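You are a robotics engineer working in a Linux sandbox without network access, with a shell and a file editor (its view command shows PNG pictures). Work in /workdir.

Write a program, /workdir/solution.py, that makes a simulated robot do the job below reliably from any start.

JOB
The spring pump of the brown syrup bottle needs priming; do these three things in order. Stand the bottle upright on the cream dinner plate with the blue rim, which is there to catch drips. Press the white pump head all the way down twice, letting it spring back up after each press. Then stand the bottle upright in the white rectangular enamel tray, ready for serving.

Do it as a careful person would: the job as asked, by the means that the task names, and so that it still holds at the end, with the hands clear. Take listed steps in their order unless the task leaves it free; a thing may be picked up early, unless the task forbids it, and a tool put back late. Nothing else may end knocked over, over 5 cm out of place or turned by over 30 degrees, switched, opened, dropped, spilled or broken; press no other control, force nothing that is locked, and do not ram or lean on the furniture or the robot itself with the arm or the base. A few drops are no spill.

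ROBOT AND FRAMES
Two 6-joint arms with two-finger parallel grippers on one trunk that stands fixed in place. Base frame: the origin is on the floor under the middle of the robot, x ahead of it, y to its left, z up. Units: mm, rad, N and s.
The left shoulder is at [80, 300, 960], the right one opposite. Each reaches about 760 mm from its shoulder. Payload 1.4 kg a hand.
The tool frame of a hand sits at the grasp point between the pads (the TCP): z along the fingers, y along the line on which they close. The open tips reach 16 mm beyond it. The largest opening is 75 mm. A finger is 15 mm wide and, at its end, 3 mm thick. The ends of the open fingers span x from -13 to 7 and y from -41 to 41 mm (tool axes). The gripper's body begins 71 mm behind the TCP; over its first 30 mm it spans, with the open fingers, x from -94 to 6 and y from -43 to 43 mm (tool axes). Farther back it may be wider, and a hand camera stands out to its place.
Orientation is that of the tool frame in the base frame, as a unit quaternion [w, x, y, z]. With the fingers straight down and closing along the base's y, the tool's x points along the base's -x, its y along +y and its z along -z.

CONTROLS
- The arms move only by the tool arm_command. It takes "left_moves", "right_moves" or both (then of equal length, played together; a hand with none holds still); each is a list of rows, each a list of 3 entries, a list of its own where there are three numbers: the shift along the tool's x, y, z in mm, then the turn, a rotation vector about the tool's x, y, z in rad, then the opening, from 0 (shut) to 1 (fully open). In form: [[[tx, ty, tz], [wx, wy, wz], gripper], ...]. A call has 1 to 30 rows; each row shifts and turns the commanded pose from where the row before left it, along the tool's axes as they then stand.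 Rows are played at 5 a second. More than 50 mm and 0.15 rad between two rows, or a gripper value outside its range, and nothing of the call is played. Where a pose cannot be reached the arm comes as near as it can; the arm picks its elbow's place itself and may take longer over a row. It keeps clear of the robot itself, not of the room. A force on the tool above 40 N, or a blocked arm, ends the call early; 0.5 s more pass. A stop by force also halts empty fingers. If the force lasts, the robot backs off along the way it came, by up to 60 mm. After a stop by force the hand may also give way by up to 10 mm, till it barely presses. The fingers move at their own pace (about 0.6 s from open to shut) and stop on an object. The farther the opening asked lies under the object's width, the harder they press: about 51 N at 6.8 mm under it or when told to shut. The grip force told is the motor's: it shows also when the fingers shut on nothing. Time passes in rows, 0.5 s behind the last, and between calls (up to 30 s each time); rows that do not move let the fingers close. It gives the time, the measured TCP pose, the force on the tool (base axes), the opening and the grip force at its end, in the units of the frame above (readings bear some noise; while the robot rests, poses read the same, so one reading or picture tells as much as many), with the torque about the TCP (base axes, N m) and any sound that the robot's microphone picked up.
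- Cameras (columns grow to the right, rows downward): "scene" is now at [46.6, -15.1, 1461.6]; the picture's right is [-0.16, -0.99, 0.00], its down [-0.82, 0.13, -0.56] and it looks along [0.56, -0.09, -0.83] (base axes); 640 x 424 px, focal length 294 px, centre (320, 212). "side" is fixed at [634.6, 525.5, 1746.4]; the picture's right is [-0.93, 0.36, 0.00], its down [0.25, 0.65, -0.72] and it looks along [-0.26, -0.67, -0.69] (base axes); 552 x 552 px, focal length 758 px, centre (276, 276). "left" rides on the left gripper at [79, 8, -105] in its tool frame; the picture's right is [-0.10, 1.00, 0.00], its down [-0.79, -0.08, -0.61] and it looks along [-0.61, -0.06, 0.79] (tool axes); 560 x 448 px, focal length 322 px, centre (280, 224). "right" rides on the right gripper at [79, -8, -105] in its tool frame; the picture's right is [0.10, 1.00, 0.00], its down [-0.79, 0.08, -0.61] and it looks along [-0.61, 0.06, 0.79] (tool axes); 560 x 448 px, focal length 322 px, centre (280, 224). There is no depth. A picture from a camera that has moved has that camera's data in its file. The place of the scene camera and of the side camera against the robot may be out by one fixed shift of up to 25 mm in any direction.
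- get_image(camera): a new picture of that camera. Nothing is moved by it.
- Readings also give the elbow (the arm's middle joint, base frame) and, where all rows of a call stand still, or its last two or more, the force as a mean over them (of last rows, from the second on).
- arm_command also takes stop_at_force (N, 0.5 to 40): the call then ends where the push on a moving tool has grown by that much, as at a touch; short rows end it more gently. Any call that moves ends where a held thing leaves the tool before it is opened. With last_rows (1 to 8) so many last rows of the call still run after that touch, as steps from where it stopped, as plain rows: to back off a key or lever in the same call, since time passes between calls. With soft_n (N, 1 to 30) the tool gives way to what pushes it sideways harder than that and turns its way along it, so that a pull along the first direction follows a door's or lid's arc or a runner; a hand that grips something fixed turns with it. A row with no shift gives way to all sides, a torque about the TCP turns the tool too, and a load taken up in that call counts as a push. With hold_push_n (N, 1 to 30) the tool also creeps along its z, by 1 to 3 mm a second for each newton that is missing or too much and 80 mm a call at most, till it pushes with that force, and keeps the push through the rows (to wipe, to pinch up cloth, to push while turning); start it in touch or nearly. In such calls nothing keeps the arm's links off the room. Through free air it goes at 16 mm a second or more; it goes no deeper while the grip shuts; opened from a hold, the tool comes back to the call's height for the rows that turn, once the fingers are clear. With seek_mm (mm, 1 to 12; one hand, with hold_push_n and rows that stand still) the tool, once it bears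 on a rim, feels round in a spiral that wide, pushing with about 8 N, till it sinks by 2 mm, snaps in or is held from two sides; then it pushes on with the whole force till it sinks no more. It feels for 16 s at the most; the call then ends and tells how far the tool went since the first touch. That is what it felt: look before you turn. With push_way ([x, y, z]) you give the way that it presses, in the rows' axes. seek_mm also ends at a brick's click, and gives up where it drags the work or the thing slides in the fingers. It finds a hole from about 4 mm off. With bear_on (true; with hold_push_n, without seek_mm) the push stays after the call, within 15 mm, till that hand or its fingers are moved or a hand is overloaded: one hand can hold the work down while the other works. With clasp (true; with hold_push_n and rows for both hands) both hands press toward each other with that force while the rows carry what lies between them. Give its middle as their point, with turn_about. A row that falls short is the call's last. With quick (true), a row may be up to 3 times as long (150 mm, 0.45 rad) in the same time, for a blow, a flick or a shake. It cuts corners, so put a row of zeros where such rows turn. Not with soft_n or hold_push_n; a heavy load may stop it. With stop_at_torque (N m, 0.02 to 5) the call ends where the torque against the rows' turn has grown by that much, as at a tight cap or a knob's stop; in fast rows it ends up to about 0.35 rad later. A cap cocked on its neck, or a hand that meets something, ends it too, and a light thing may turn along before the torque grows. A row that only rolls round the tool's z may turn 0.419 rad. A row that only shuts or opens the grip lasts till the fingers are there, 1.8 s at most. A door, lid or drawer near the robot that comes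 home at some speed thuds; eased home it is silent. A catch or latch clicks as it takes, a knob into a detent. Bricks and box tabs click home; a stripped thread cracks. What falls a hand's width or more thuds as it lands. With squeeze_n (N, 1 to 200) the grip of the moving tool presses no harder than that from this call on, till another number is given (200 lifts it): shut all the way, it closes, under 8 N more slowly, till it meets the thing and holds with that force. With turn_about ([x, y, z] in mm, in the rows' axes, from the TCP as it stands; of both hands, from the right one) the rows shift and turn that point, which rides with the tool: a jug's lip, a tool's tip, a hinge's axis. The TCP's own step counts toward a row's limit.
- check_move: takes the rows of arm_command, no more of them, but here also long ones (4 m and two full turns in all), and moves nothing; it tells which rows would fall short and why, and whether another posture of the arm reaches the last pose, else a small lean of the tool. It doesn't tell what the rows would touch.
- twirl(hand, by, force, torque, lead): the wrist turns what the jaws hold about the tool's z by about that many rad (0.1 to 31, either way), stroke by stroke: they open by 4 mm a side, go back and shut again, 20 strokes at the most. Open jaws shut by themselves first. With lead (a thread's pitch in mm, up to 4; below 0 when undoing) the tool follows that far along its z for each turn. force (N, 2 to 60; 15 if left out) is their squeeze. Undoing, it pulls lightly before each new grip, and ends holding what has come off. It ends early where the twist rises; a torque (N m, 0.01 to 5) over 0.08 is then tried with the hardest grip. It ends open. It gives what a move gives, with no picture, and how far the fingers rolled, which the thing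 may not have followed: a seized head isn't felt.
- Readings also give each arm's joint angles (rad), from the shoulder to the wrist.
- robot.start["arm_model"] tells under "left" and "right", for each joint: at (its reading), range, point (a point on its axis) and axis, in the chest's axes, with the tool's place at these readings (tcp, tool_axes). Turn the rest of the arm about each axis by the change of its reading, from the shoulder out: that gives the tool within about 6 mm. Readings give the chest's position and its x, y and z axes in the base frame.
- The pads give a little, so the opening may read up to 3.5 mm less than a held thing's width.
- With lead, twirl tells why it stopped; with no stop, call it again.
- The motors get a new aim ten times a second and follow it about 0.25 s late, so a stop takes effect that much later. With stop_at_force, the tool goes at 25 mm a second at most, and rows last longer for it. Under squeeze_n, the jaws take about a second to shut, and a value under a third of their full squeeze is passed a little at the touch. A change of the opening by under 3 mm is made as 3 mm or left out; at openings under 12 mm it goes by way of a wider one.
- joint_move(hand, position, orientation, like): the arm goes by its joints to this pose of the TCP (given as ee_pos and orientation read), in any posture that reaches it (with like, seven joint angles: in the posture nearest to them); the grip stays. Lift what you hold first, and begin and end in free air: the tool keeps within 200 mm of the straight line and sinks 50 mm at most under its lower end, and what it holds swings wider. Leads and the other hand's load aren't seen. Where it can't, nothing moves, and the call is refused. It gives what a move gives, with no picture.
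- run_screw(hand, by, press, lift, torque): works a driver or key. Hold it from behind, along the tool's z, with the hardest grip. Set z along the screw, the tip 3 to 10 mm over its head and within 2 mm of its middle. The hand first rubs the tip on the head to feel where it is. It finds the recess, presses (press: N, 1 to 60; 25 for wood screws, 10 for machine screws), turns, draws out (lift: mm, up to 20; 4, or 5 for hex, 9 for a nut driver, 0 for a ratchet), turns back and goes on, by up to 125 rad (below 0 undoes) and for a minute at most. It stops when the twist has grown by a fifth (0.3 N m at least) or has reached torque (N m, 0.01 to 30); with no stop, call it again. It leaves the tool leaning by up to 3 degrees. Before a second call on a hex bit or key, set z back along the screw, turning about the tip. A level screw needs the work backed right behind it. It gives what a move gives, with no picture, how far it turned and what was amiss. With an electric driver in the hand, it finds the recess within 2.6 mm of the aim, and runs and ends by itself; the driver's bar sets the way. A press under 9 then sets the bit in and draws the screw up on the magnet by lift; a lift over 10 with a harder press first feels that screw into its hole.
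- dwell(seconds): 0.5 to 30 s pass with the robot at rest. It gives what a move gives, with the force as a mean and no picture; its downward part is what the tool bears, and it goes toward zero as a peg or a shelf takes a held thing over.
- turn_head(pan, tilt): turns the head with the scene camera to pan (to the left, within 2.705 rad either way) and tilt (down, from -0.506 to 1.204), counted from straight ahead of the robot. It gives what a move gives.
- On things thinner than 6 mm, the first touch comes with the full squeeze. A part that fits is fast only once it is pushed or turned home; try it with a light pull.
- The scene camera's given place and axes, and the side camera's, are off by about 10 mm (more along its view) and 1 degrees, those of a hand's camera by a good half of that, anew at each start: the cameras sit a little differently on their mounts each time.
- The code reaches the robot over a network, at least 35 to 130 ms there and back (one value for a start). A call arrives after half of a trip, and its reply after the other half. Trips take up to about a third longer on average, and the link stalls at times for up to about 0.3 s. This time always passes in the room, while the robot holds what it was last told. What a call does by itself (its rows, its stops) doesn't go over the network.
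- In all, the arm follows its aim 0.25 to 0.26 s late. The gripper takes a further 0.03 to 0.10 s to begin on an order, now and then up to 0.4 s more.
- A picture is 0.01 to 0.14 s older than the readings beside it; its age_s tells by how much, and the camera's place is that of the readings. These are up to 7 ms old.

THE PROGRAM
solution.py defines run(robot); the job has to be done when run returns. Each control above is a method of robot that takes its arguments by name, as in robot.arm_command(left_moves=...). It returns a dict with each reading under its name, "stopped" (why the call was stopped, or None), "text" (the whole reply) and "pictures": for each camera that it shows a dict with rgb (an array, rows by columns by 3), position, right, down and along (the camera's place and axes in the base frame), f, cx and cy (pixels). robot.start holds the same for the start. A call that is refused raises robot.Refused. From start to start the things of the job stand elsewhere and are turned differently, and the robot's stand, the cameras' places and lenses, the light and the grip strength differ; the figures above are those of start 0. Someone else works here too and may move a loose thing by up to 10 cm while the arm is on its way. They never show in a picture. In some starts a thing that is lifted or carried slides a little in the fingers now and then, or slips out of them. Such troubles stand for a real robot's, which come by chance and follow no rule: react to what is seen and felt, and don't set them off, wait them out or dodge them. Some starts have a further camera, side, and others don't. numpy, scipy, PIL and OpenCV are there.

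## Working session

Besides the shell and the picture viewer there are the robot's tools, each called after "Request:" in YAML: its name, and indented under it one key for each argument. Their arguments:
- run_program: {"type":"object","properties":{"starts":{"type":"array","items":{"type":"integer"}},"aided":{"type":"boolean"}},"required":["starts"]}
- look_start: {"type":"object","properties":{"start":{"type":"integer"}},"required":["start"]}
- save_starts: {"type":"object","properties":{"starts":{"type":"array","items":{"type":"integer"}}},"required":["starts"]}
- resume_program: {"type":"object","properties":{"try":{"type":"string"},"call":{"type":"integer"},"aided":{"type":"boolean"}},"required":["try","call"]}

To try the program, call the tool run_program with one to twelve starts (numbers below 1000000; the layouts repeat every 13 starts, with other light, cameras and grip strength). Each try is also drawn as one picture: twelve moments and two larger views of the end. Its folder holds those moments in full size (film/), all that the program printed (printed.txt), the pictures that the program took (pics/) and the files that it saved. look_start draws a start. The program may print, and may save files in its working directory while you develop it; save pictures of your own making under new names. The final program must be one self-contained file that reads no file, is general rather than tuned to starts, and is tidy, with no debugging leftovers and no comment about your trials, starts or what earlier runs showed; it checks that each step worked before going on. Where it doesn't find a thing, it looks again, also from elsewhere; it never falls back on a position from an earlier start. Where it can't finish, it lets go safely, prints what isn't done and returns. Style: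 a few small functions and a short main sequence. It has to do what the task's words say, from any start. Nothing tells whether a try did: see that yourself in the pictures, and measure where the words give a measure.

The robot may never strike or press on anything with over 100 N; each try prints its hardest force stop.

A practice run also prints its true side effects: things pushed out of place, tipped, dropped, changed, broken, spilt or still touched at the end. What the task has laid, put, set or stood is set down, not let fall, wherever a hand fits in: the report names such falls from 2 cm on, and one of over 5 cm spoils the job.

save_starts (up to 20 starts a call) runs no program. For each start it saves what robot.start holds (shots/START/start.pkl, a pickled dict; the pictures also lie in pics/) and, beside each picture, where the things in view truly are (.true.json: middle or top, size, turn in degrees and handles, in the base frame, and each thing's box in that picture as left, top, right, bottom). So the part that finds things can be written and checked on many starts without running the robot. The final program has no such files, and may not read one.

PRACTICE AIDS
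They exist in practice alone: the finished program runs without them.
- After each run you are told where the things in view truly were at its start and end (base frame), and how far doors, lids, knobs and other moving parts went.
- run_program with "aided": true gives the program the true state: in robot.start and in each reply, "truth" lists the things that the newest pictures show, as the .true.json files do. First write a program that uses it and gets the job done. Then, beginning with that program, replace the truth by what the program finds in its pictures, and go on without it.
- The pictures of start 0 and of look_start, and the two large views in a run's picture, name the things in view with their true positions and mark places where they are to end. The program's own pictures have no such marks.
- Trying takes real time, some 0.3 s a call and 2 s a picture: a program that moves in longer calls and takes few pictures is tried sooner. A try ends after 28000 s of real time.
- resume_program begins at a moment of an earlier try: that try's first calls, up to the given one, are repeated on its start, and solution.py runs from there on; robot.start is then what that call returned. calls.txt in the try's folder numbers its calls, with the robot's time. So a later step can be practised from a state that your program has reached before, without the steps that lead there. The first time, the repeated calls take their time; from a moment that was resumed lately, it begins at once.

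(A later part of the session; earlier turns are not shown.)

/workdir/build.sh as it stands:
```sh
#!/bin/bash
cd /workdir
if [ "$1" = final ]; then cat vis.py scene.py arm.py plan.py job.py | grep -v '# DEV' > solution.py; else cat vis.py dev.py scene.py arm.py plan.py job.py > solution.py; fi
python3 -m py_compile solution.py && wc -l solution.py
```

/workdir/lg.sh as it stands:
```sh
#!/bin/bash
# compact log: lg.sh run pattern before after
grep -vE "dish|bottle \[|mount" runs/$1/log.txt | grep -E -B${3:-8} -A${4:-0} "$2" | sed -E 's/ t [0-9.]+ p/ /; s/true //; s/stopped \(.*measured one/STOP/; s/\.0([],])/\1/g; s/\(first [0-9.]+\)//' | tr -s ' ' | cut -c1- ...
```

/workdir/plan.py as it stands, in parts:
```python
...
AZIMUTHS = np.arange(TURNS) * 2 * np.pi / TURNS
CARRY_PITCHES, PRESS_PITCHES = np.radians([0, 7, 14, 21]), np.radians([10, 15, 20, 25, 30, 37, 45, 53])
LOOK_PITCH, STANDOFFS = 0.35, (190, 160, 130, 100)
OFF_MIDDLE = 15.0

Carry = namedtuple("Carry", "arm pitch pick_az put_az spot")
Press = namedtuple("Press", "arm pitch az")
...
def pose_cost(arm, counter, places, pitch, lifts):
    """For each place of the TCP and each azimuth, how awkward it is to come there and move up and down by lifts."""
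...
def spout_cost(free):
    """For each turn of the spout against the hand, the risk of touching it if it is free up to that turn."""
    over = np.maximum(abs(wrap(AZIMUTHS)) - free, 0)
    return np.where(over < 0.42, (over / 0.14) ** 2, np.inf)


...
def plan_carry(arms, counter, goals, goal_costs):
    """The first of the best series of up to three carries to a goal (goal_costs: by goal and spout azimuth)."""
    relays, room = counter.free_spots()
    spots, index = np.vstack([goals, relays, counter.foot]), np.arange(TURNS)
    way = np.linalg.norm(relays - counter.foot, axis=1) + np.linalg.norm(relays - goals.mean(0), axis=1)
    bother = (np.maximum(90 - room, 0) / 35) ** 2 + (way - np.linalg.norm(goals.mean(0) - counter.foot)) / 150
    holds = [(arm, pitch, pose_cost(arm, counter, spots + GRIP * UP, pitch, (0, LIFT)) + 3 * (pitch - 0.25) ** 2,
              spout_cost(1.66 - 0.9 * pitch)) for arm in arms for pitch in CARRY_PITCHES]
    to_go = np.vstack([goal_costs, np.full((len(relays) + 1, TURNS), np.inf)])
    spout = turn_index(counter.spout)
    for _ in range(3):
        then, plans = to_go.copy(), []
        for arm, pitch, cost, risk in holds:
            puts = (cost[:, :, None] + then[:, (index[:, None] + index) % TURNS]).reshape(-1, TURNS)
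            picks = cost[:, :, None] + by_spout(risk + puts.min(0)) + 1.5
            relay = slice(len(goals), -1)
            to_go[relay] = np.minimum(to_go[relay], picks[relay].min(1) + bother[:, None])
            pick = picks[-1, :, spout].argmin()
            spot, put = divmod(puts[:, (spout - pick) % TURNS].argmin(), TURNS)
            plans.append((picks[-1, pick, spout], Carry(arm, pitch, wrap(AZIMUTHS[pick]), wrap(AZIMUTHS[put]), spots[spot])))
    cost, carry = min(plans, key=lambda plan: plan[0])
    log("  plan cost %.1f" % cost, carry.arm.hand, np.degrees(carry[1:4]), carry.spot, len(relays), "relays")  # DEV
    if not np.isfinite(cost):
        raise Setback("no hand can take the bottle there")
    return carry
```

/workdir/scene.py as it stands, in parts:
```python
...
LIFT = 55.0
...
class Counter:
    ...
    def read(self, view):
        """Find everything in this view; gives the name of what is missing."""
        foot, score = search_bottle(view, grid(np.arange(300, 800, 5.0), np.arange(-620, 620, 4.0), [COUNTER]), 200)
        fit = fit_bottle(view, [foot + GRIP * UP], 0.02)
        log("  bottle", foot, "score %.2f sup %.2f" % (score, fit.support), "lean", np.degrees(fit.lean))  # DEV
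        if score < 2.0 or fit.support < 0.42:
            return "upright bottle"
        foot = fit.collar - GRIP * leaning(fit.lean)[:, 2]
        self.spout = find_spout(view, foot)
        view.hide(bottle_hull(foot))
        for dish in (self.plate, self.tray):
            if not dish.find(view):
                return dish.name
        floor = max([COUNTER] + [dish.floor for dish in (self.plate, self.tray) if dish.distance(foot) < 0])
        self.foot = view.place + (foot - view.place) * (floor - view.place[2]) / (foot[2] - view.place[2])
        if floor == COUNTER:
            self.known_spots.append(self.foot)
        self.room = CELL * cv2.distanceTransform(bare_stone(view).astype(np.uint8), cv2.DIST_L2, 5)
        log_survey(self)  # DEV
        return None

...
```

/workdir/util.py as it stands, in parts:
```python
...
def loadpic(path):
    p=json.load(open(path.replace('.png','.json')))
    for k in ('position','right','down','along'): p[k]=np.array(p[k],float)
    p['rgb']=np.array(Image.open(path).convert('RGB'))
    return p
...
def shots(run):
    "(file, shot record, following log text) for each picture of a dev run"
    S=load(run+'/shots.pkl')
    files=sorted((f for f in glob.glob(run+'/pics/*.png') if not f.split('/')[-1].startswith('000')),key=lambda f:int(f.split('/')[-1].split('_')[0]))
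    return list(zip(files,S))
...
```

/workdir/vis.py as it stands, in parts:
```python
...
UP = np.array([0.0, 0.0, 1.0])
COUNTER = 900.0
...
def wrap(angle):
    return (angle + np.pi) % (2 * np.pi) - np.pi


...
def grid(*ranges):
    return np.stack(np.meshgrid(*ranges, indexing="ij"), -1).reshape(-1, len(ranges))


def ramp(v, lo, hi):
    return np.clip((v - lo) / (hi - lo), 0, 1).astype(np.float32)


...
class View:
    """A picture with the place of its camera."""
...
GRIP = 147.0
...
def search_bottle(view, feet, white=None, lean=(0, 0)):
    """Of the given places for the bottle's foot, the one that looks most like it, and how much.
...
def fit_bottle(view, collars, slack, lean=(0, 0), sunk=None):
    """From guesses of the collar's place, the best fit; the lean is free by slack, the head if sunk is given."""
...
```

```bash
cd /workdir && ls runs/016_start1 runs/018_start2 && ./lg.sh 016_start1 "SETBACK" 10 6 && echo ---- && ./lg.sh 018_start2 "held thing left" 10 3 | head -40; grep -l "w 3[012]\." runs/01[4-8]*/log.txt
```

```text
runs/016_start1:
calls.txt
film
film.png
kept.pkl
log.txt
pics
printed.txt
shots.pkl
solution.py

runs/018_start2:
calls.txt
film
film.png
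kept.pkl
log.txt
pics
printed.txt
shots.pkl
solution.py
 308 l [ 556.2 -49.7 1105. ] az -34 pi 14 err [ 1.5 -4.7 80.3] load 6.6 w 0.0 STOP | [557, -63, 978] tilt 1 yaw 42.0 pump -0.0
 309 l [ 557.7 -54.4 1185.3] az -34 pi 14 err [-1.5 0.8 4.2] load 0.0 w 0.0 | [555, -62, 977] tilt 0 yaw 44.0 pump -0.0
 310 l [ 557.7 -54.4 1185.3] az -34 pi 14 err [-1.4 1.4 4.1] load 0.0 w 56.3 | [555, -62, 977] tilt 0 yaw 44.0 pump -0.0
 311 l [ 557.7 -54.4 1185.3] az -34 pi 14 err [-1.6 1.2 4.2] load 0.0 w 75.0 | [555, -62, 977] tilt 0 yaw 44.0 pump -0.0
 312 l [ 524.5 -32. 1189.3] az -34 pi 14 err [ 2.8 -0.6 -5.1] load 0.0 w 75.0 | [555, -62, 977] tilt 0 yaw 44.0 pump -0.0
 313 l [ 491.4 -9.7 1193.3] az -34 pi 14 err [ 2.3 -0.7 -1.3] load 0.0 w 75.0 | [555, -62, 977] tilt 0 yaw 44.0 pump -0.0
 314 l [ 458.2 12.7 1197.3] az -34 pi 14 err [ 2.4 -0. 0.9] load 0.0 w 75.0 | [555, -62, 977] tilt 0 yaw 44.0 pump -0.0
 315 l [ 458.2 12.7 1242.3] az -34 pi 14 err [-1.3 1.6 2.4] load 0.0 w 75.0 | [555, -62, 977] tilt 0 yaw 44.0 pump -0.0
 316 l [ 458.2 12.7 1287.3] az -34 pi 14 err [-0.9 1.7 1.8] load 0.0 w 75.0 | [555, -62, 977] tilt 0 yaw 44.0 pump -0.0
 317 l [ 330. 300. 1310.] az 0 pi 10 err [0.2 0.7 5.7] load 0.0 w 75.0 | [555, -62, 977] tilt 0 yaw 44.0 pump -0.0
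SETBACK the left arm was STOP)
SURVEY 318 foot [561.5 -44.9 900. ] spout -44 plate [ 576.8 -302.7 905. ] tray [505.7 335.7 907. ] rel plate [-15.3 257.8] rel tray [ 55.8 -380.6]
 rel plate [-29. 256.] rel tray [ 59. -375.] | true [555, -62, 977] tilt 0 yaw 44.0 pump -0.0
 plan cost 1.5 left [ 14. -35. 0.] [505.7 335.7 907. ] 130 relays
 319 l [ 398.2 44.8 1118.3] az -35 pi 20 err [-0.4 1.7 -2.1] load 0.0 w 75.0 | [555, -62, 977] tilt 0 yaw 44.0 pump -0.0
 320 l [ 398.2 44.8 1073.3] az -35 pi 20 err [0.5 0.3 5.2] load 0.0 w 75.0 | [555, -62, 977] tilt 0 yaw 44.0 pump -0.0
 321 l [ 398.2 44.8 1028.3] az -35 pi 20 err [ 0.8 -0.1 4.4] load 0.0 w 75.0 | [555, -62, 977] tilt 0 yaw 44.0 pump -0.0
----
 231 l [ 598.5 -170.6 1064.9] az -50 pi 0 err [ 1.1 2.3 -13.4] load 3.6 w 35.0 | [590, -166, 983] tilt 1 yaw 42.0 pump -0.0
 232 l [ 598.5 -170.6 1065.5] az -50 pi 0 err [ 1.1 2.4 -13.3] load 4.4 w 35.0 | [590, -166, 983] tilt 1 yaw 42.0 pump -0.0
 233 l [ 598.5 -170.6 1066.2] az -50 pi 0 err [ 1. 2. -13.4] load 5.2 w 35.0 | [590, -167, 983] tilt 1 yaw 42.0 pump -0.0
 234 l [ 598.5 -170.6 1066.8] az -50 pi 0 err [ 2. 1.6 -7.3] load 6.0 w 35.0 | [592, -168, 989] tilt 0 yaw 42.0 pump -0.0
 235 l [ 598.5 -170.6 1073.5] az -50 pi 0 err [ 2.3 0.2 -4.5] load 6.4 w 35.0 | [593, -170, 998] tilt 1 yaw 42.0 pump -0.0
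 236 l [ 598.5 -170.6 1083. ] az -50 pi 0 err [ 3.1 -0.7 -1.3] load 6.7 w 35.0 | [595, -172, 1011] tilt 2 yaw 42.0 pump -0.0
 237 l [ 598.5 -170.6 1095.7] az -50 pi 0 err [ 3.8 -0.9 -4.8] load 6.8 w 35.0 | [595, -173, 1021] tilt 2 yaw 42.0 pump -0.0
 238 l [ 598.5 -170.6 1096.6] az -50 pi 0 err [ 4.2 -1.2 -2.6] load 7.1 w 35.0 | [596, -173, 1024] tilt 2 yaw 42.0 pump -0.0
 239 l [ 593.5 -141.6 1096.6] az -48 pi 0 err [ 1.4 -5.7 6.4] load 7.1 w 34.9 | [586, -152, 1032] tilt 3 yaw 46.0 pump -0.0
 240 l [ 588.5 -112.5 1096.6] az -45 pi 0 err [ 2.5 -4.1 1.9] load 6.9 w 34.9 | [582, -120, 1028] tilt 2 yaw 48.0 pump -0.0
 241 l [ 583.5 -83.5 1096.6] az -43 pi 0 err [-5.6 -1.6 86.6] load 6.9 w 0.0 STOP | [579, -229, 955] tilt 85 yaw 158.0 pump -0.0
SETBACK the left arm was STOP)
 242 l [ 577.9 -85.1 1183.2] az -43 pi 0 err [-0.8 1.5 -0.5] load 0.0 w 0.0 | [637, -200, 944] tilt 91 yaw -6.0 pump -0.0
 243 l [ 577.9 -85.1 1183.2] az -43 pi 0 err [-0.6 1.3 1.4] load 0.0 w 55.9 | [637, -200, 944] tilt 91 yaw -6.0 pump -0.0
 244 l [ 577.9 -85.1 1183.2] az -43 pi 0 err [-0.5 1.7 1.8] load 0.0 w 75.0 | [637, -200, 944] tilt 91 yaw -6.0 pump -0.0
runs/014_start4/log.txt
runs/016_start0/log.txt
runs/016_start1/log.txt
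runs/016_start2/log.txt
runs/017_start12/log.txt
runs/017_start9/log.txt
runs/018_start9/log.txt
```

```bash
cd /workdir && mkdir -p old/ctx5 && cp vis.py scene.py arm.py plan.py job.py old/ctx5/ && python3 t_plan.py > /tmp/plan_a.txt 2>&1; python3 - <<'E'
import re
s=open('plan.py').read()
s=s.replace('''    holds = [(arm, pitch, pose_cost(arm, counter, spots + GRIP * UP, pitch, (0, LIFT)) + 3 * (pitch - 0.25) ** 2,
              spout_cost(1.66 - 0.9 * pitch)) for arm in arms for pitch in CARRY_PITCHES]''','''    holds = [(arm, pitch, pose_cost(arm, counter, spots + GRIP * UP, pitch, (0, LIFT)) + 3 * (pitch - 0.25) ** 2,
              spout_cost(1.66 - 0.9 * pitch) + UNSECURED) for arm in arms for pitch in CARRY_PITCHES]''')
s=s.replace('''OFF_MIDDLE = 15.0
''','''OFF_MIDDLE = 15.0
UNSECURED = 2.5 * ramp(abs(wrap(AZIMUTHS)), 1.05, 0.6)  # the cost of a hold with no finger under the spout
''')
open('plan.py','w').write(s)
E
python3 t_plan.py > /tmp/plan_b.txt 2>&1; paste -d'|' <(cut -c1-75 /tmp/plan_a.txt | sed -E 's/ [0-9]+ relays//' | tr -s ' ' | awk '{printf "%-75s\n",$0}') /dev/null | head -0; sed -E 's/ [0-9]+ relays//; s/plate.*//' /tmp/plan_a.txt | tr -s ' ' | tr '\n' ';' | sed -E 's/;([0-9]+ None)/\n\1/g; s/plan cost //g'; echo; echo; sed -E 's/ [0-9]+ relays//; s/plate.*//' /tmp/plan_b.txt | tr -s ' ' | tr '\n' ';' | sed -E 's/;([0-9]+ None)/\n\1/g; s/plan cost //g'
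```

```text
0 None 1.5s foot [404. -72.5 900. ] spout -164 ; 6.3 left [ 7. -85. -20.] [ 400. -225. 900.]; 3.1 right [ 7. -10. 5.] [ 482.8 -384.7 905. ]; press 0.6 right [37. 5.]; 1.7 right [ 7. 5. 55.] [469.4 90.8 907. ]
1 None 1.4s foot [510.3 -30. 900. ] spout -152 ; 7.2 left [ 14. -70. -5.] [510.3 -30. 900. ]; 4.5 right [7. 5. 5.] [ 581.7 -291. 905. ]; press 1.7 right [ 25. -35.]; 3.9 right [ 7. 5. 40.] [510.3 -30. 900. ]; 1.6 left [ 14. -50. -10.] [503.1 334.2 907. ]
2 None 1.4s foot [491. 36.2 900. ] spout -70 ; 3.5 right [14. 10. 30.] [ 586.7 -169.3 905. ]; press 1.4 right [20. 50.]; 3.4 right [ 7. 30. 65.] [475. 175. 900.]; 1.6 left [ 14. -25. 0.] [486.6 444.5 907. ]
3 None 1.4s foot [463.2 30. 900. ] spout 126 ; 2.6 right [14. 50. 15.] [ 572.4 -309.8 905. ]; press 1.4 right [30. 20.]; 4.8 right [14. 25. 20.] [ 475. -125. 900.]; 2.7 left [ 7. -5. -10.] [452.9 297.2 907. ]
4 None 1.4s foot [612. -41.1 900. ] spout 0 ; 1.8 right [14. 40. 10.] [ 458.7 -316.3 905. ]; press 0.3 right [45. 15.]; 3.0 right [ 0. 10. 75.] [427.1 250.4 907. ]
5 None 1.4s foot [628.7 78.5 900. ] spout 62 ; 2.5 right [ 0. 50. 15.] [ 490.4 -268.7 905. ]; press 0.5 right [45. 15.]; 3.3 right [14. 20. 40.] [450. -25. 900.]; 1.7 left [ 7. -45. -10.] [478.9 324.3 907. ]
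6 None 1.4s foot [634.3 -52.1 900. ] spout -180 ; 7.1 right [ 0. 70. 20.] [ 569.6 -287.3 905. ]; press 0.9 right [25. 35.]; 2.6 right [ 0. 35. 60.] [521.6 205.4 907. ]
7 None 1.4s foot [471.5 -36. 900. ] spout -6 ; 2.7 right [14. 40. 15.] [ 579.7 -324.9 905. ]; press 1.1 right [30. 20.]; 3.5 right [14. 15. 25.] [ 475. -175. 900.]; 1.7 left [ 7. -65. -10.] [518.6 386.1 907. ]
8 None 1.3s foot [ 422.6 -102.9 900. ] spout 106 ; 1.8 right [14. 30. 5.] [ 435.5 -351. 905. ]; press 0.2 right [45. 15.]; 2.6 right [ 0. 10. 70.] [474.8 226.2 907. ]
9 None 1.4s foot [442.2 49.4 900. ] spout -72 ; 2.5 left [ 0. -40. -70.] [ 441.4 -262.9 905. ]; press 0.3 right [45. 20.]; 2.7 left [ 0. -65. -10.] [465.3 337.6 907. ]
10 None 1.3s foot [500.8 36.3 900. ] spout 136 ; 3.0 right [14. 65. 0.] [ 528.3 -331.3 905. ]; press 1.1 right [37. 0.]; 5.1 right [14. 0. 15.] [ 500. -100. 900.]; 2.7 left [ 7. -5. -20.] [571.6 274.8 907. ]
11 None 1.3s foot [576.9 -55.2 900. ] spout -24 ; 7.4 right [ 0. 40. 20.] [ 724.8 -304.4 905. ]; press 3.3 right [15. 30.]; 3.8 right [ 7. 20. 40.] [576.9 -55.2 900. ]; 1.6 left [ 14. -50. -15.] [622.9 277.9 907. ]
12 None 1.4s foot [658.7 99.6 900. ] spout -64 ; 1.9 left [ 7. -35. -60.] [ 431.8 -134. 905. ]; press 0.3 right [45. 35.]; 1.5 left [ 14. -65. -20.] [464.8 210.4 907. ];

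0 None 1.4s foot [404. -72.5 900. ] spout -164 ; 6.3 left [ 7. -85. -20.] [ 400. -225. 900.]; 3.1 right [ 7. -10. 5.] [ 482.8 -384.7 905. ]; press 0.6 right [37. 5.]; 1.7 right [ 7. 5. 55.] [469.4 90.8 907. ]
1 None 1.3s foot [510.3 -30. 900. ] spout -152 ; 7.2 left [ 14. -70. -5.] [510.3 -30. 900. ]; 4.5 right [7. 5. 5.] [ 581.7 -291. 905. ]; press 1.7 right [ 25. -35.]; 4.4 right [ 14. -25. 55.] [510.3 -30. 900. ]; 1.7 left [ 14. -65. -10.] [503.1 334.2 907. ]
2 None 1.3s foot [491. 36.2 900. ] spout -70 ; 3.5 right [14. 10. 30.] [ 586.7 -169.3 905. ]; press 1.4 right [20. 50.]; 4.0 right [14. 25. 70.] [491. 36.2 900. ]; 1.8 left [ 14. -65. 0.] [486.6 444.5 907. ]
3 None 1.3s foot [463.2 30. 900. ] spout 126 ; 2.6 right [14. 50. 15.] [ 572.4 -309.8 905. ]; press 1.4 right [30. 20.]; 4.8 right [14. 25. 20.] [ 475. -125. 900.]; 2.7 left [ 7. -5. -10.] [452.9 297.2 907. ]
4 None 1.4s foot [612. -41.1 900. ] spout 0 ; 2.1 right [ 7. 60. 10.] [ 458.7 -316.3 905. ]; press 0.3 right [45. 15.]; 3.0 right [ 0. 15. 75.] [427.1 250.4 907. ]
5 None 1.3s foot [628.7 78.5 900. ] spout 62 ; 4.1 left [ 0. -30. -60.] [ 490.4 -268.7 905. ]; press 0.5 right [45. 15.]; 4.7 left [ 0. -55. -10.] [478.9 324.3 907. ]
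6 None 1.3s foot [634.3 -52.1 900. ] spout -180 ; 7.1 right [ 0. 70. 20.] [ 569.6 -287.3 905. ]; press 0.9 right [25. 35.]; 2.6 right [ 0. 35. 60.] [521.6 205.4 907. ]
7 None 1.3s foot [471.5 -36. 900. ] spout -6 ; 2.7 right [14. 55. 15.] [ 579.7 -324.9 905. ]; press 1.1 right [30. 20.]; 3.8 right [14. 15. 55.] [471.5 -36. 900. ]; 1.7 left [ 14. -65. -10.] [518.6 386.1 907. ]
8 None 1.3s foot [ 422.6 -102.9 900. ] spout 106 ; 1.8 right [14. 30. 5.] [ 435.5 -351. 905. ]; press 0.2 right [45. 15.]; 2.6 right [ 0. 10. 70.] [474.8 226.2 907. ]
9 None 1.4s foot [442.2 49.4 900. ] spout -72 ; 2.7 right [ 7. 20. 15.] [ 436.2 -262.9 905. ]; press 0.3 right [45. 20.]; 4.0 right [14. 5. 60.] [450. -75. 900.]; 1.9 left [ 14. -80. -10.] [465.3 337.6 907. ]
10 None 1.4s foot [500.8 36.3 900. ] spout 136 ; 3.0 right [14. 65. 0.] [ 528.3 -331.3 905. ]; press 1.1 right [37. 0.]; 5.1 right [14. 0. 15.] [ 500. -100. 900.]; 2.7 left [ 7. -5. -20.] [571.6 274.8 907. ]
11 None 1.4s foot [576.9 -55.2 900. ] spout -24 ; 7.4 right [ 0. 40. 20.] [ 724.8 -304.4 905. ]; press 3.3 right [15. 30.]; 4.1 right [ 7. 20. 60.] [576.9 -55.2 900. ]; 1.7 left [ 14. -65. -15.] [622.9 277.9 907. ]
12 None 1.5s foot [658.7 99.6 900. ] spout -64 ; 3.3 left [ 7. -5. -50.] [ 437. -134. 905.]; press 0.6 right [45. 15.]; 1.9 left [ 14. -50. -20.] [464.8 210.4 907. ];
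```

```bash
cd /workdir && cat > t_false.py <<'E'
for f in ('vis','scene'): exec(open(f+'.py').read())
from util import *
np.set_printoptions(precision=1,suppress=True,linewidth=200)
def log(*a): pass
keep=log_curve=log_survey=log
n=0
for f,s in shots('runs/018_start2'):
    if s['camera']=='scene' and s['n']>245:
        n+=1
        if n%3: continue
        v=View(loadpic(f))
        foot, score = search_bottle(v, grid(np.arange(345, 800, 5.0), np.arange(-620, 620, 4.0), [COUNTER]), 200)
        fit = fit_bottle(v, [foot + GRIP * UP], 0.02)
        print(f,foot,'%.2f %.2f'%(score,fit.support))
E
python3 t_false.py
```

```text
runs/018_start2/pics/295_scene.png [405. 136. 900.] 1.62 0.41
runs/018_start2/pics/313_scene.png [405. 112. 900.] 1.68 0.41
runs/018_start2/pics/331_scene.png [430. -84. 900.] 1.67 0.42
runs/018_start2/pics/351_scene.png [345.  60. 900.] 1.69 0.48
runs/018_start2/pics/382_scene.png [ 415. -100.  900.] 1.60 0.49
runs/018_start2/pics/388_scene.png [415. -92. 900.] 1.77 0.42
runs/018_start2/pics/394_scene.png [345.  60. 900.] 1.68 0.44
runs/018_start2/pics/400_scene.png [430. -76. 900.] 1.66 0.52
runs/018_start2/pics/406_scene.png [430. -84. 900.] 1.65 0.45
runs/018_start2/pics/412_scene.png [405. 136. 900.] 1.62 0.44
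runs/018_start2/pics/418_scene.png [415. -92. 900.] 1.76 0.42
runs/018_start2/pics/424_scene.png [345.  60. 900.] 1.67 0.46
runs/018_start2/pics/430_scene.png [430. -76. 900.] 1.67 0.53
```

```bash
cd /workdir && sed -i 's/grid(np.arange(300, 800, 5.0), np.arange(-620/grid(np.arange(340, 820, 5.0), np.arange(-620/' scene.py && ./build.sh
```

```text
1058 solution.py
```

Request:
run_program:
  starts: [1,2,4,5,7,12]
  aided: true

```text
start 1: the program ran to its end; ended at 297 s after 373 calls; force stops 0; side effects: none; picture: runs/019_start1/film.png
truly, at the start (base frame, mm): cocoa syrup bottle middle [504.0, -47.0, 977.0], turned -62.0 degrees; dirty plate middle [584.0, -318.0, 912.0], turned 125.0 degrees; syrup pump middle [484.0, -58.0, 1080.0], slid to -0.0 (shut 0.0, open 16.0); enamel tray middle [496.0, 313.0, 915.0], turned -51.0 degrees; left window cupboard door middle [408.0, 239.0, 503.0], turned to 0.0 degrees (shut 0.0, open 100.0); right window cupboard door middle [408.0, -204.0, 504.0], turned to 0.0 degrees (shut 0.0, open 88.0)
truly, at the end (base frame, mm): cocoa syrup bottle middle [495.0, 312.0, 981.0], turned 121.0 degrees; dirty plate middle [584.0, -318.0, 912.0], turned 125.0 degrees; syrup pump middle [514.0, 324.0, 1084.0], slid to -0.0 (shut 0.0, open 16.0); enamel tray middle [496.0, 313.0, 915.0], turned -51.0 degrees
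truly, parts that move: syrup pump slides from 0 (shut) to 16 (open) mm: -0 at the start, -0 to 16 on the way, -0 at the end; left window cupboard door turns from 0 (shut) to 100 (open) degrees: 0 at the start, 0 to 0 on the way, 0 at the end; right window cupboard door turns from 0 (shut) to 88 (open) degrees: 0 at the start, 0 to 0 on the way, 0 at the end
Setback: the bottle has been moved.
The bottle is primed and stands in the tray.

start 2: the program ran to its end; ended at 223 s after 282 calls; force stops 0; side effects: none; picture: runs/019_start2/film.png
truly, at the start (base frame, mm): cocoa syrup bottle middle [501.0, 35.0, 977.0], turned 20.0 degrees; dirty plate middle [606.0, -176.0, 912.0], turned 163.0 degrees; syrup pump middle [509.0, 13.0, 1080.0], slid to -0.0 (shut 0.0, open 16.0); enamel tray middle [494.0, 437.0, 915.0], turned -83.0 degrees; right window cupboard door middle [408.0, -304.0, 504.0], turned to 0.0 degrees (shut 0.0, open 88.0); top kitchen drawer middle [610.0, 573.0, 752.0], slid to 0.0 (shut 0.0, open 432.0); left window cupboard door middle [408.0, 139.0, 503.0], turned to 0.0 degrees (shut 0.0, open 100.0)
truly, at the end (base frame, mm): cocoa syrup bottle middle [497.0, 438.0, 981.0], turned 158.0 degrees; dirty plate middle [606.0, -176.0, 912.0], turned 163.0 degrees; syrup pump middle [505.0, 460.0, 1084.0], slid to -0.0 (shut 0.0, open 16.0); enamel tray middle [494.0, 437.0, 915.0], turned -83.0 degrees
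truly, parts that move: syrup pump slides from 0 (shut) to 16 (open) mm: -0 at the start, -0 to 16 on the way, -0 at the end; right window cupboard door turns from 0 (shut) to 88 (open) degrees: 0 at the start, 0 to 0 on the way, 0 at the end; top kitchen drawer slides from 0 (shut) to 432 (open) mm: 0 at the start, 0 to 0 on the way, 0 at the end; left window cupboard door turns from 0 (shut) to 100 (open) degrees: 0 at the start, 0 to 0 on the way, 0 at the end
The bottle is primed and stands in the tray.

start 4: the program ran to its end; ended at 184 s after 231 calls; force stops 0; side effects: none; picture: runs/019_start4/film.png
truly, at the start (base frame, mm): cocoa syrup bottle middle [608.0, -24.0, 977.0], turned 89.0 degrees; dirty plate middle [473.0, -305.0, 912.0], turned 95.0 degrees; syrup pump middle [631.0, -24.0, 1080.0], slid to -0.0 (shut 0.0, open 16.0); enamel tray middle [459.0, 285.0, 915.0], turned 43.0 degrees; top kitchen drawer middle [560.0, 523.0, 752.0], slid to 0.0 (shut 0.0, open 432.0)
truly, at the end (base frame, mm): cocoa syrup bottle middle [432.0, 268.0, 981.0], turned 97.0 degrees; dirty plate middle [473.0, -305.0, 912.0], turned 95.0 degrees; syrup pump middle [455.0, 271.0, 1084.0], slid to -0.0 (shut 0.0, open 16.0); enamel tray middle [459.0, 285.0, 915.0], turned 43.0 degrees
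truly, parts that move: syrup pump slides from 0 (shut) to 16 (open) mm: -0 at the start, -0 to 16 on the way, -0 at the end; top kitchen drawer slides from 0 (shut) to 432 (open) mm: 0 at the start, 0 to 0 on the way, 0 at the end
The bottle is primed and stands in the tray.

start 5: the program ran to its end; ended at 259 s after 305 calls; force stops 0; side effects: none; picture: runs/019_start5/film.png
truly, at the start (base frame, mm): cocoa syrup bottle middle [638.0, 77.0, 977.0], turned 152.0 degrees; dirty plate middle [517.0, -259.0, 912.0], turned 86.0 degrees; syrup pump middle [649.0, 97.0, 1080.0], slid to -0.0 (shut 0.0, open 16.0); enamel tray middle [496.0, 319.0, 915.0], turned -134.0 degrees; right window cupboard door middle [408.0, -254.0, 504.0], turned to 0.0 degrees (shut 0.0, open 88.0); top kitchen drawer middle [610.0, 623.0, 752.0], slid to 0.0 (shut 0.0, open 432.0); left window cupboard door middle [408.0, 189.0, 503.0], turned to 0.0 degrees (shut 0.0, open 100.0)
truly, at the end (base frame, mm): cocoa syrup bottle middle [498.0, 324.0, 981.0], turned 170.0 degrees; dirty plate middle [517.0, -259.0, 912.0], turned 86.0 degrees; syrup pump middle [502.0, 346.0, 1084.0], slid to -0.0 (shut 0.0, open 16.0); enamel tray middle [496.0, 319.0, 915.0], turned -134.0 degrees
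truly, parts that move: syrup pump slides from 0 (shut) to 16 (open) mm: -0 at the start, -0 to 16 on the way, -0 at the end; right window cupboard door turns from 0 (shut) to 88 (open) degrees: 0 at the start, 0 to 0 on the way, 0 at the end; top kitchen drawer slides from 0 (shut) to 432 (open) mm: 0 at the start, 0 to 0 on the way, 0 at the end; left window cupboard door turns from 0 (shut) to 100 (open) degrees: 0 at the start, 0 to 0 on the way, 0 at the end
Setback: the bottle has been moved.
The bottle is primed and stands in the tray.

start 7: the program ran to its end; ended at 219 s after 278 calls; force stops 0; side effects: none; picture: runs/019_start7/film.png
truly, at the start (base frame, mm): cocoa syrup bottle middle [463.0, -53.0, 977.0], turned 86.0 degrees; dirty plate middle [581.0, -341.0, 912.0], turned -166.0 degrees; syrup pump middle [486.0, -55.0, 1080.0], slid to -0.0 (shut 0.0, open 16.0); enamel tray middle [516.0, 361.0, 915.0], turned -119.0 degrees; right window cupboard door middle [408.0, -304.0, 504.0], turned to 0.0 degrees (shut 0.0, open 88.0); top kitchen drawer middle [610.0, 573.0, 752.0], slid to 0.0 (shut 0.0, open 432.0); left window cupboard door middle [408.0, 139.0, 503.0], turned to 0.0 degrees (shut 0.0, open 100.0)
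truly, at the end (base frame, mm): cocoa syrup bottle middle [507.0, 362.0, 981.0], turned 142.0 degrees; dirty plate middle [581.0, -341.0, 912.0], turned -166.0 degrees; syrup pump middle [521.0, 380.0, 1084.0], slid to -0.0 (shut 0.0, open 16.0); enamel tray middle [516.0, 361.0, 915.0], turned -119.0 degrees
truly, parts that move: syrup pump slides from 0 (shut) to 16 (open) mm: -0 at the start, -0 to 16 on the way, -0 at the end; right window cupboard door turns from 0 (shut) to 88 (open) degrees: 0 at the start, 0 to 0 on the way, 0 at the end; top kitchen drawer slides from 0 (shut) to 432 (open) mm: 0 at the start, 0 to 0 on the way, 0 at the end; left window cupboard door turns from 0 (shut) to 100 (open) degrees: 0 at the start, 0 to 0 on the way, 0 at the end
The bottle is primed and stands in the tray.

start 12: the program ran to its end; ended at 186 s after 239 calls; force stops 0; side effects: none; picture: runs/019_start12/film.png
truly, at the start (base frame, mm): cocoa syrup bottle middle [662.0, 89.0, 977.0], turned 22.0 degrees; dirty plate middle [434.0, -157.0, 912.0], turned -75.0 degrees; syrup pump middle [670.0, 68.0, 1080.0], slid to -0.0 (shut 0.0, open 16.0); enamel tray middle [473.0, 210.0, 915.0], turned -72.0 degrees; dirty mug middle [771.0, -230.0, 948.0], turned 180.0 degrees; kitchen roll middle [830.0, -390.0, 1015.0], turned -90.0 degrees; tin of board oil middle [810.0, -50.0, 911.0], turned -90.0 degrees
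truly, at the end (base frame, mm): cocoa syrup bottle middle [470.0, 206.0, 981.0], turned 67.0 degrees; dirty plate middle [434.0, -157.0, 912.0], turned -75.0 degrees; syrup pump middle [491.0, 197.0, 1084.0], slid to -0.0 (shut 0.0, open 16.0); enamel tray middle [473.0, 210.0, 915.0], turned -72.0 degrees
truly, parts that move: syrup pump slides from 0 (shut) to 16 (open) mm: -0 at the start, -0 to 16 on the way, -0 at the end
Setback: the hand's camera does not make out the bottle.
The bottle is primed and stands in the tray.
```

```bash
cd /workdir && cat > sm.py <<'E'
import sys,re,glob
for d in sorted(glob.glob('runs/%s_start*'%sys.argv[1]),key=lambda d:int(d.split('start')[1])):
    L=open(d+'/log.txt').read().split('\n'); out=[]; lastw=None; pump=[]; spout=0
    for l in L:
        m=re.match(r'\s+(\d+) ([lr]) t .* load (-?[\d.]+) w ([\d.]+)',l)
        if m:
            w=float(m[4]); load=float(m[3])
            if lastw and 28<lastw<40 and abs(w-lastw)>1.2 and w<40: out.append('SLIP@%s %.1f>%.1f'%(m[1],lastw,w))
            lastw=w
        m=re.search(r'pump (-?[\d.]+)$',l)
        if m: pump.append(float(m[1]))
        if l.startswith('SURVEY'): spout=int(re.search(r'spout (-?\d+)',l)[1])
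        if 'plan cost' in l and 'press' not in l:
            m=re.search(r'cost ([\d.]+) (\w+) \[(.*?)\]',l); a=[float(x) for x in m[3].split()]
            out.append('C%s%.0f/%.0f>%.0f(t%.0f)'%(m[2][0],*a,(spout-a[1]+180)%360-180))
        if 'press plan' in l: out.append('P'+re.sub(r'\s+',' ',l.split('cost')[1]))
        if 'STROKES' in l:
            out.append('K%s:%s(true %.1f)'%(l.split()[1],l.split()[-1].strip(']'),max(pump or [0]))); pump=[]
        if 'SETBACK' in l: out.append('!'+l[8:45])
    print(d,'; '.join(out))
E
python3 sm.py 019; python3 sm.py 018 | cut -c1-420; ./lg.sh 019_start12 SETBACK 14 0 | tail -22
```

```text
runs/019_start1 Cl14/-75>-5(t-79); !the bottle has been moved; Cl14/-80>-15(t-78); Cr14/-15>5(t-77); SLIP@117 35.5>31.9; SLIP@131 31.9>35.3; SLIP@132 35.3>31.3; P 1.6 right [37. 5.]; K1:14.4(true 16.0); K2:14.4(true 16.0); Cr14/5>65(t-67); Cl14/-60>-15(t48)
runs/019_start2 Cr14/10>30(t-80); P 1.4 right [25. 50.]; K1:13.9(true 16.0); K2:13.9(true 16.0); Cr14/25>80(t-75); Cl14/-55>0(t59)
runs/019_start4 Cr7/60>10(t-60); P 0.3 right [45. 30.]; K1:16.9(true 16.0); K2:17.1(true 16.0); Cr0/15>75(t-63)
runs/019_start5 Cl0/-30>-60(t92); !the bottle has been moved; Cr14/0>15(t58); P 0.5 right [45. 15.]; K1:15.9(true 16.0); K2:15.8(true 16.0); Cr14/10>25(t60); Cl7/0>-10(t88)
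runs/019_start7 Cr14/55>15(t-61); P 0.9 right [37. 15.]; K1:15.5(true 16.0); K2:13.8(true 16.0); Cr14/20>50(t-60); Cl14/-75>-10(t61)
runs/019_start12 Cl7/0>-50(t-62); !the hand's camera does not make out t; Cr0/25>30(t-93); P 0.3 right [53. 25.]; K1:13.6(true 16.0); K2:13.7(true 16.0); Cr7/25>70(t-89)
runs/018_start2 Cr14/10>30(t-80); Cr14/30>30(t-78); P 1.1 right [25. 55.]; K1:13.7(true 16.0); K2:13.1(true 16.0); Cl0/-50>0(t2); SLIP@241 34.9>0.0; !the left arm was stopped (stopped (le; Cl7/-65>0(t91); !the hand's camera does not make out t; Cl14/-35>-5(t61); !the hand's camera does not make out t; Cl0/-80>-5(t98); !the hand's camera does not make out t; Cl14/-65>-5(t85); !the hand's camera does not make out t; Cl
runs/018_start6 Cr0/70>20(t112); P 0.7 right [30. 30.]; K1:15.1(true 16.0); K2:15.1(true 16.0); Cr0/40>65(t96)
runs/018_start8 Cr14/30>5(t76); !the bottle may have been moved; Cr14/45>15(t61); P 0.3 right [53. 10.]; K1:15.2(true 16.0); K2:15.2(true 16.0); Cr0/15>70(t63)
runs/018_start9 Cl0/-40>-75(t-30); P 0.2 right [45. 25.]; K1:15.9(true 16.0); K2:16.3(true 16.0); Cl0/-65>-10(t-39)
runs/018_start10 Cr14/65>0(t71); !the bottle may have been moved; Cr7/45>0(t81); P 1.1 right [45. 0.]; K1:(true 16.0); K2:16.4(true 16.0); Cr14/0>-5(t80); Cl7/-15>-20(t89)
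runs/018_start11 Cr0/40>20(t-64); Cr7/20>20(t-62); P 3.1 right [20. 25.]; K1:13.5(true 16.0); !the right arm was stopped (stopped (r; P 3.5 right [ 10. -35.]; K2:13.1(true 16.0); !the right arm was stopped (stopped (r; Cr14/10>40(t-56); Cl7/-50>-20(t32); !the bottle has been moved; Cl7/-65>-20(t51)
 rel plate [228. 246.] rel tray [ 189. -121.] | true [662, 89, 977] tilt 0 yaw 22.0 pump -0.0
 plan cost 3.3 left [ 7. 0. -50.] [ 437.6 -135.2 905. ] 237 relays
 6 l [ 469.7 99.1 1147. ] az 0 pi 20 err [ 1.2 -0.6 -5. ] load 0.0 w 75.0 | [662, 89, 977] tilt 0 yaw 22.0 pump -0.0
 8 l [ 469.7 99.1 1102. ] az 0 pi 20 err [ 1.3 -2.8 -3.3] load 0.0 w 75.0 | [662, 89, 977] tilt 0 yaw 22.0 pump -0.0
 9 l [ 469.7 99.1 1057. ] az 0 pi 20 err [ 0.3 -1.5 1.1] load 0.0 w 75.0 | [662, 89, 977] tilt 0 yaw 22.0 pump -0.0
 sight 10 [191.9 -6. -2.9] jump [ 1.7 -7.3 22.1] lean [-1.8 -3.7] sunk -0.0 sup 0.75 | [662, 89, 977] tilt 0 yaw 22.0 pump -0.0
 offset [ 2.1 -7.4 8.2]
 11 l [ 508.2 96.1 1055.6] az 0 pi 20 err [-3.7 1.5 -3.4] load 0.0 w 75.0 | [662, 89, 977] tilt 0 yaw 22.0 pump -0.0
 12 l [ 546.6 93.1 1054.1] az 0 pi 20 err [-2.8 0.3 2.7] load 0.0 w 75.0 | [662, 89, 977] tilt 0 yaw 22.0 pump -0.0
 sight 13 [112.9 -2.5 -1.2] jump [-5. -0.6 3.6] lean [ 0.8 -0.9] sunk -0.0 sup 0.77 | [662, 89, 977] tilt 0 yaw 22.0 pump -0.0
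 14 l [ 570.5 91.8 1053.5] az 0 pi 14 err [-1.6 -2.3 8.3] load 0.0 w 75.0 | [652, 37, 977] tilt 0 yaw 20.0 pump -0.0
 15 l [ 594.5 90.6 1053. ] az 0 pi 7 err [-2.2 -1.2 3.4] load 0.0 w 75.0 | [652, 37, 977] tilt 0 yaw 20.0 pump -0.0
 sight 16 [ 19.1 10.7 -23.2] jump [-44.8 9.3 -20.4] lean [-0.3 -2.1] sunk -0.0 sup 0.36 | [652, 37, 977] tilt 0 yaw 20.0 pump -0.0
 sight 17 [ 18.1 10.6 -23.4] jump [-45.8 9.1 -20.6] lean [-0.4 -2.5] sunk -0.0 sup 0.36 | [652, 37, 977] tilt 0 yaw 20.0 pump -0.0
SETBACK the hand's camera does not make out the bottle
```

```bash
cd /workdir && ./lg.sh 019_start1 "^ +117 r" 5 32
```

```text
 112 r [ 507.9 -133.3 1065.9] az -15 pi 14 err [ -2.6 -0.5 -13.5] load 2.9 w 34.6 | [507, -136, 978] tilt 1 yaw -1.0 pump -0.0
 113 r [ 507.9 -133.3 1066.4] az -15 pi 14 err [ -1.9 -1.1 -13.5] load 4.4 w 34.6 | [507, -136, 978] tilt 1 yaw -1.0 pump -0.0
 114 r [ 507.9 -133.3 1066.9] az -15 pi 14 err [-0.5 1.2 -8.3] load 5.9 w 34.6 | [510, -134, 983] tilt 0 yaw -1.0 pump -0.0
 115 r [ 507.9 -133.3 1072.6] az -15 pi 14 err [ 2.6 2.1 -4.3] load 6.9 w 34.6 | [514, -131, 992] tilt 1 yaw -1.0 pump -0.0
 116 r [ 507.9 -133.3 1082.3] az -15 pi 14 err [5. 4.2 7.8] load 7.4 w 35.5 | [523, -146, 981] tilt 8 yaw 8.0 pump -0.0
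 117 r [ 507.9 -133.3 1104.1] az -15 pi 14 err [ 4.5 3.1 -5.1] load 6.5 w 31.9 | [520, -151, 991] tilt 11 yaw 12.0 pump -0.0
 118 r [ 507.9 -133.3 1104.1] az -15 pi 14 err [ 4.3 3.5 -4.8] load 6.5 w 31.9 | [520, -151, 991] tilt 11 yaw 12.0 pump -0.0
 sight 119 [ 8.1 -0.1 -33.8] jump [0. 0. 0.] lean [-11.9 -3.4] sunk -0.0 sup 0.60 | [520, -151, 991] tilt 11 yaw 12.0 pump -0.0
 120 r [ 507.9 -133.3 1113.3] az -15 pi 14 err [ 5.7 4.3 -1.4] load 7.0 w 31.9 | [523, -149, 1004] tilt 10 yaw 12.0 pump -0.0
 121 r [ 507.9 -133.3 1125.9] az -15 pi 14 err [6.3 5.7 0.5] load 7.2 w 31.9 | [524, -148, 1018] tilt 10 yaw 12.0 pump -0.0
 122 r [ 507.9 -133.3 1139. ] az -15 pi 14 err [6.4 4.6 0.8] load 7.1 w 31.9 | [524, -149, 1031] tilt 10 yaw 12.0 pump -0.0
 123 r [ 507.9 -133.3 1139. ] az -15 pi 14 err [5.2 4.8 1.9] load 7.1 w 31.9 | [522, -145, 1032] tilt 8 yaw 13.0 pump -0.0
 124 r [ 507.9 -133.3 1139. ] az -15 pi 14 err [ 5.5 4.1 -0.3] load 7.0 w 31.9 | [521, -143, 1029] tilt 7 yaw 13.0 pump -0.0
 125 r [ 507.9 -133.3 1139. ] az -15 pi 14 err [6.2 3.7 1.6] load 7.0 w 31.9 | [523, -139, 1030] tilt 5 yaw 13.0 pump -0.0
 126 r [ 507.9 -133.3 1139. ] az -15 pi 14 err [ 5.6 3.3 -0.3] load 6.9 w 31.9 | [521, -137, 1028] tilt 3 yaw 13.0 pump -0.0
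 127 r [ 507.9 -133.3 1139. ] az -15 pi 14 err [6. 3.6 1.7] load 6.9 w 31.9 | [523, -133, 1030] tilt 1 yaw 13.0 pump -0.0
 128 r [ 507.9 -133.3 1139. ] az -15 pi 14 err [5.7 4.1 0.2] load 6.8 w 31.9 | [522, -130, 1028] tilt 1 yaw 13.0 pump -0.0
 129 r [ 517.7 -161.7 1139. ] az -12 pi 14 err [6.6 1.7 6.4] load 6.8 w 31.9 | [534, -162, 1034] tilt 1 yaw 16.0 pump -0.0
 130 r [ 527.4 -190. 1139. ] az -8 pi 14 err [ 6.4 0.9 -0.2] load 6.5 w 31.9 | [542, -192, 1027] tilt 1 yaw 19.0 pump -0.0
 131 r [ 537.2 -218.4 1139. ] az -5 pi 14 err [5.9 3. 1.9] load 6.5 w 35.3 | [564, -247, 1027] tilt 18 yaw 12.0 pump -0.0
 132 r [ 537.2 -218.4 1139. ] az -5 pi 14 err [6.3 1.9 1.8] load 6.5 w 31.3 | [564, -251, 1028] tilt 19 yaw 12.0 pump -0.0
 133 r [ 537.2 -218.4 1139. ] az -5 pi 14 err [6.3 1.9 1.8] load 6.5 w 31.3 | [564, -251, 1028] tilt 19 yaw 12.0 pump -0.0
 sight 134 [ 11.4 2.2 -41. ] jump [0. 0. 0.] lean [-17.2 -2.6] sunk -0.0 sup 0.65 | [564, -251, 1028] tilt 19 yaw 12.0 pump -0.0
 135 r [ 537.2 -218.4 1146.2] az -5 pi 14 err [ 5.5 1.5 -6.4] load 6.4 w 31.3 | [563, -251, 1027] tilt 19 yaw 12.0 pump -0.0
 136 r [ 537.2 -218.4 1146.2] az -5 pi 14 err [ 5.3 3.8 -3.7] load 6.9 w 31.3 | [563, -249, 1029] tilt 19 yaw 12.0 pump -0.0
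 137 r [ 537.2 -218.4 1146.2] az -5 pi 14 err [ 6.5 4.8 -0.8] load 7.0 w 31.3 | [564, -240, 1030] tilt 16 yaw 13.0 pump -0.0
 138 r [ 537.2 -218.4 1146.2] az -5 pi 14 err [6.2 3.6 1.9] load 7.1 w 31.3 | [564, -237, 1032] tilt 14 yaw 12.0 pump -0.0
 139 r [ 537.2 -218.4 1146.2] az -5 pi 14 err [6.7 3.4 2.3] load 7.0 w 31.3 | [565, -232, 1031] tilt 11 yaw 13.0 pump -0.0
 140 r [ 537.2 -218.4 1146.2] az -5 pi 14 err [7. 3.1 3.8] load 6.9 w 31.3 | [565, -228, 1032] tilt 9 yaw 12.0 pump -0.0
 141 r [ 537.2 -218.4 1146.2] az -5 pi 14 err [7.1 2.9 4.6] load 6.7 w 31.3 | [565, -223, 1032] tilt 6 yaw 13.0 pump -0.0
 142 r [ 537.2 -218.4 1146.2] az -5 pi 14 err [6.9 1.9 3.7] load 6.6 w 31.3 | [564, -219, 1031] tilt 4 yaw 13.0 pump -0.0
 143 r [ 546.9 -246.7 1146.2] az -2 pi 14 err [-0.2 -0.9 1.5] load 6.4 w 31.3 | [565, -252, 1029] tilt 4 yaw 15.0 pump -0.0
 144 r [ 556.7 -275.1 1146.2] az 2 pi 14 err [ 1.1 -0. 1.8] load 6.3 w 31.3 | [577, -279, 1030] tilt 4 yaw 18.0 pump -0.0
 145 r [ 566.4 -303.4 1146.2] az 5 pi 14 err [-0. -0.5 0. ] load 6.3 w 31.3 | [585, -308, 1028] tilt 4 yaw 22.0 pump -0.0
 146 r [ 566.4 -303.4 1146.2] az 5 pi 14 err [-0. -0.9 0.1] load 6.3 w 31.3 | [585, -308, 1028] tilt 4 yaw 22.0 pump -0.0
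 hover spot [ 577.4 -291.8 905. ] rel plate [ 1. 10.] rel tray [ 89. -621.]
 held [ 7.5 -5. 0. ] score 1.99
 148 r [ 558.9 -298.4 1146.2] az 5 pi 14 err [ 6.5 -1.9 -1.7] load 6.3 w 31.3 | [584, -305, 1026] tilt 4 yaw 22.0 pump -0.0
```

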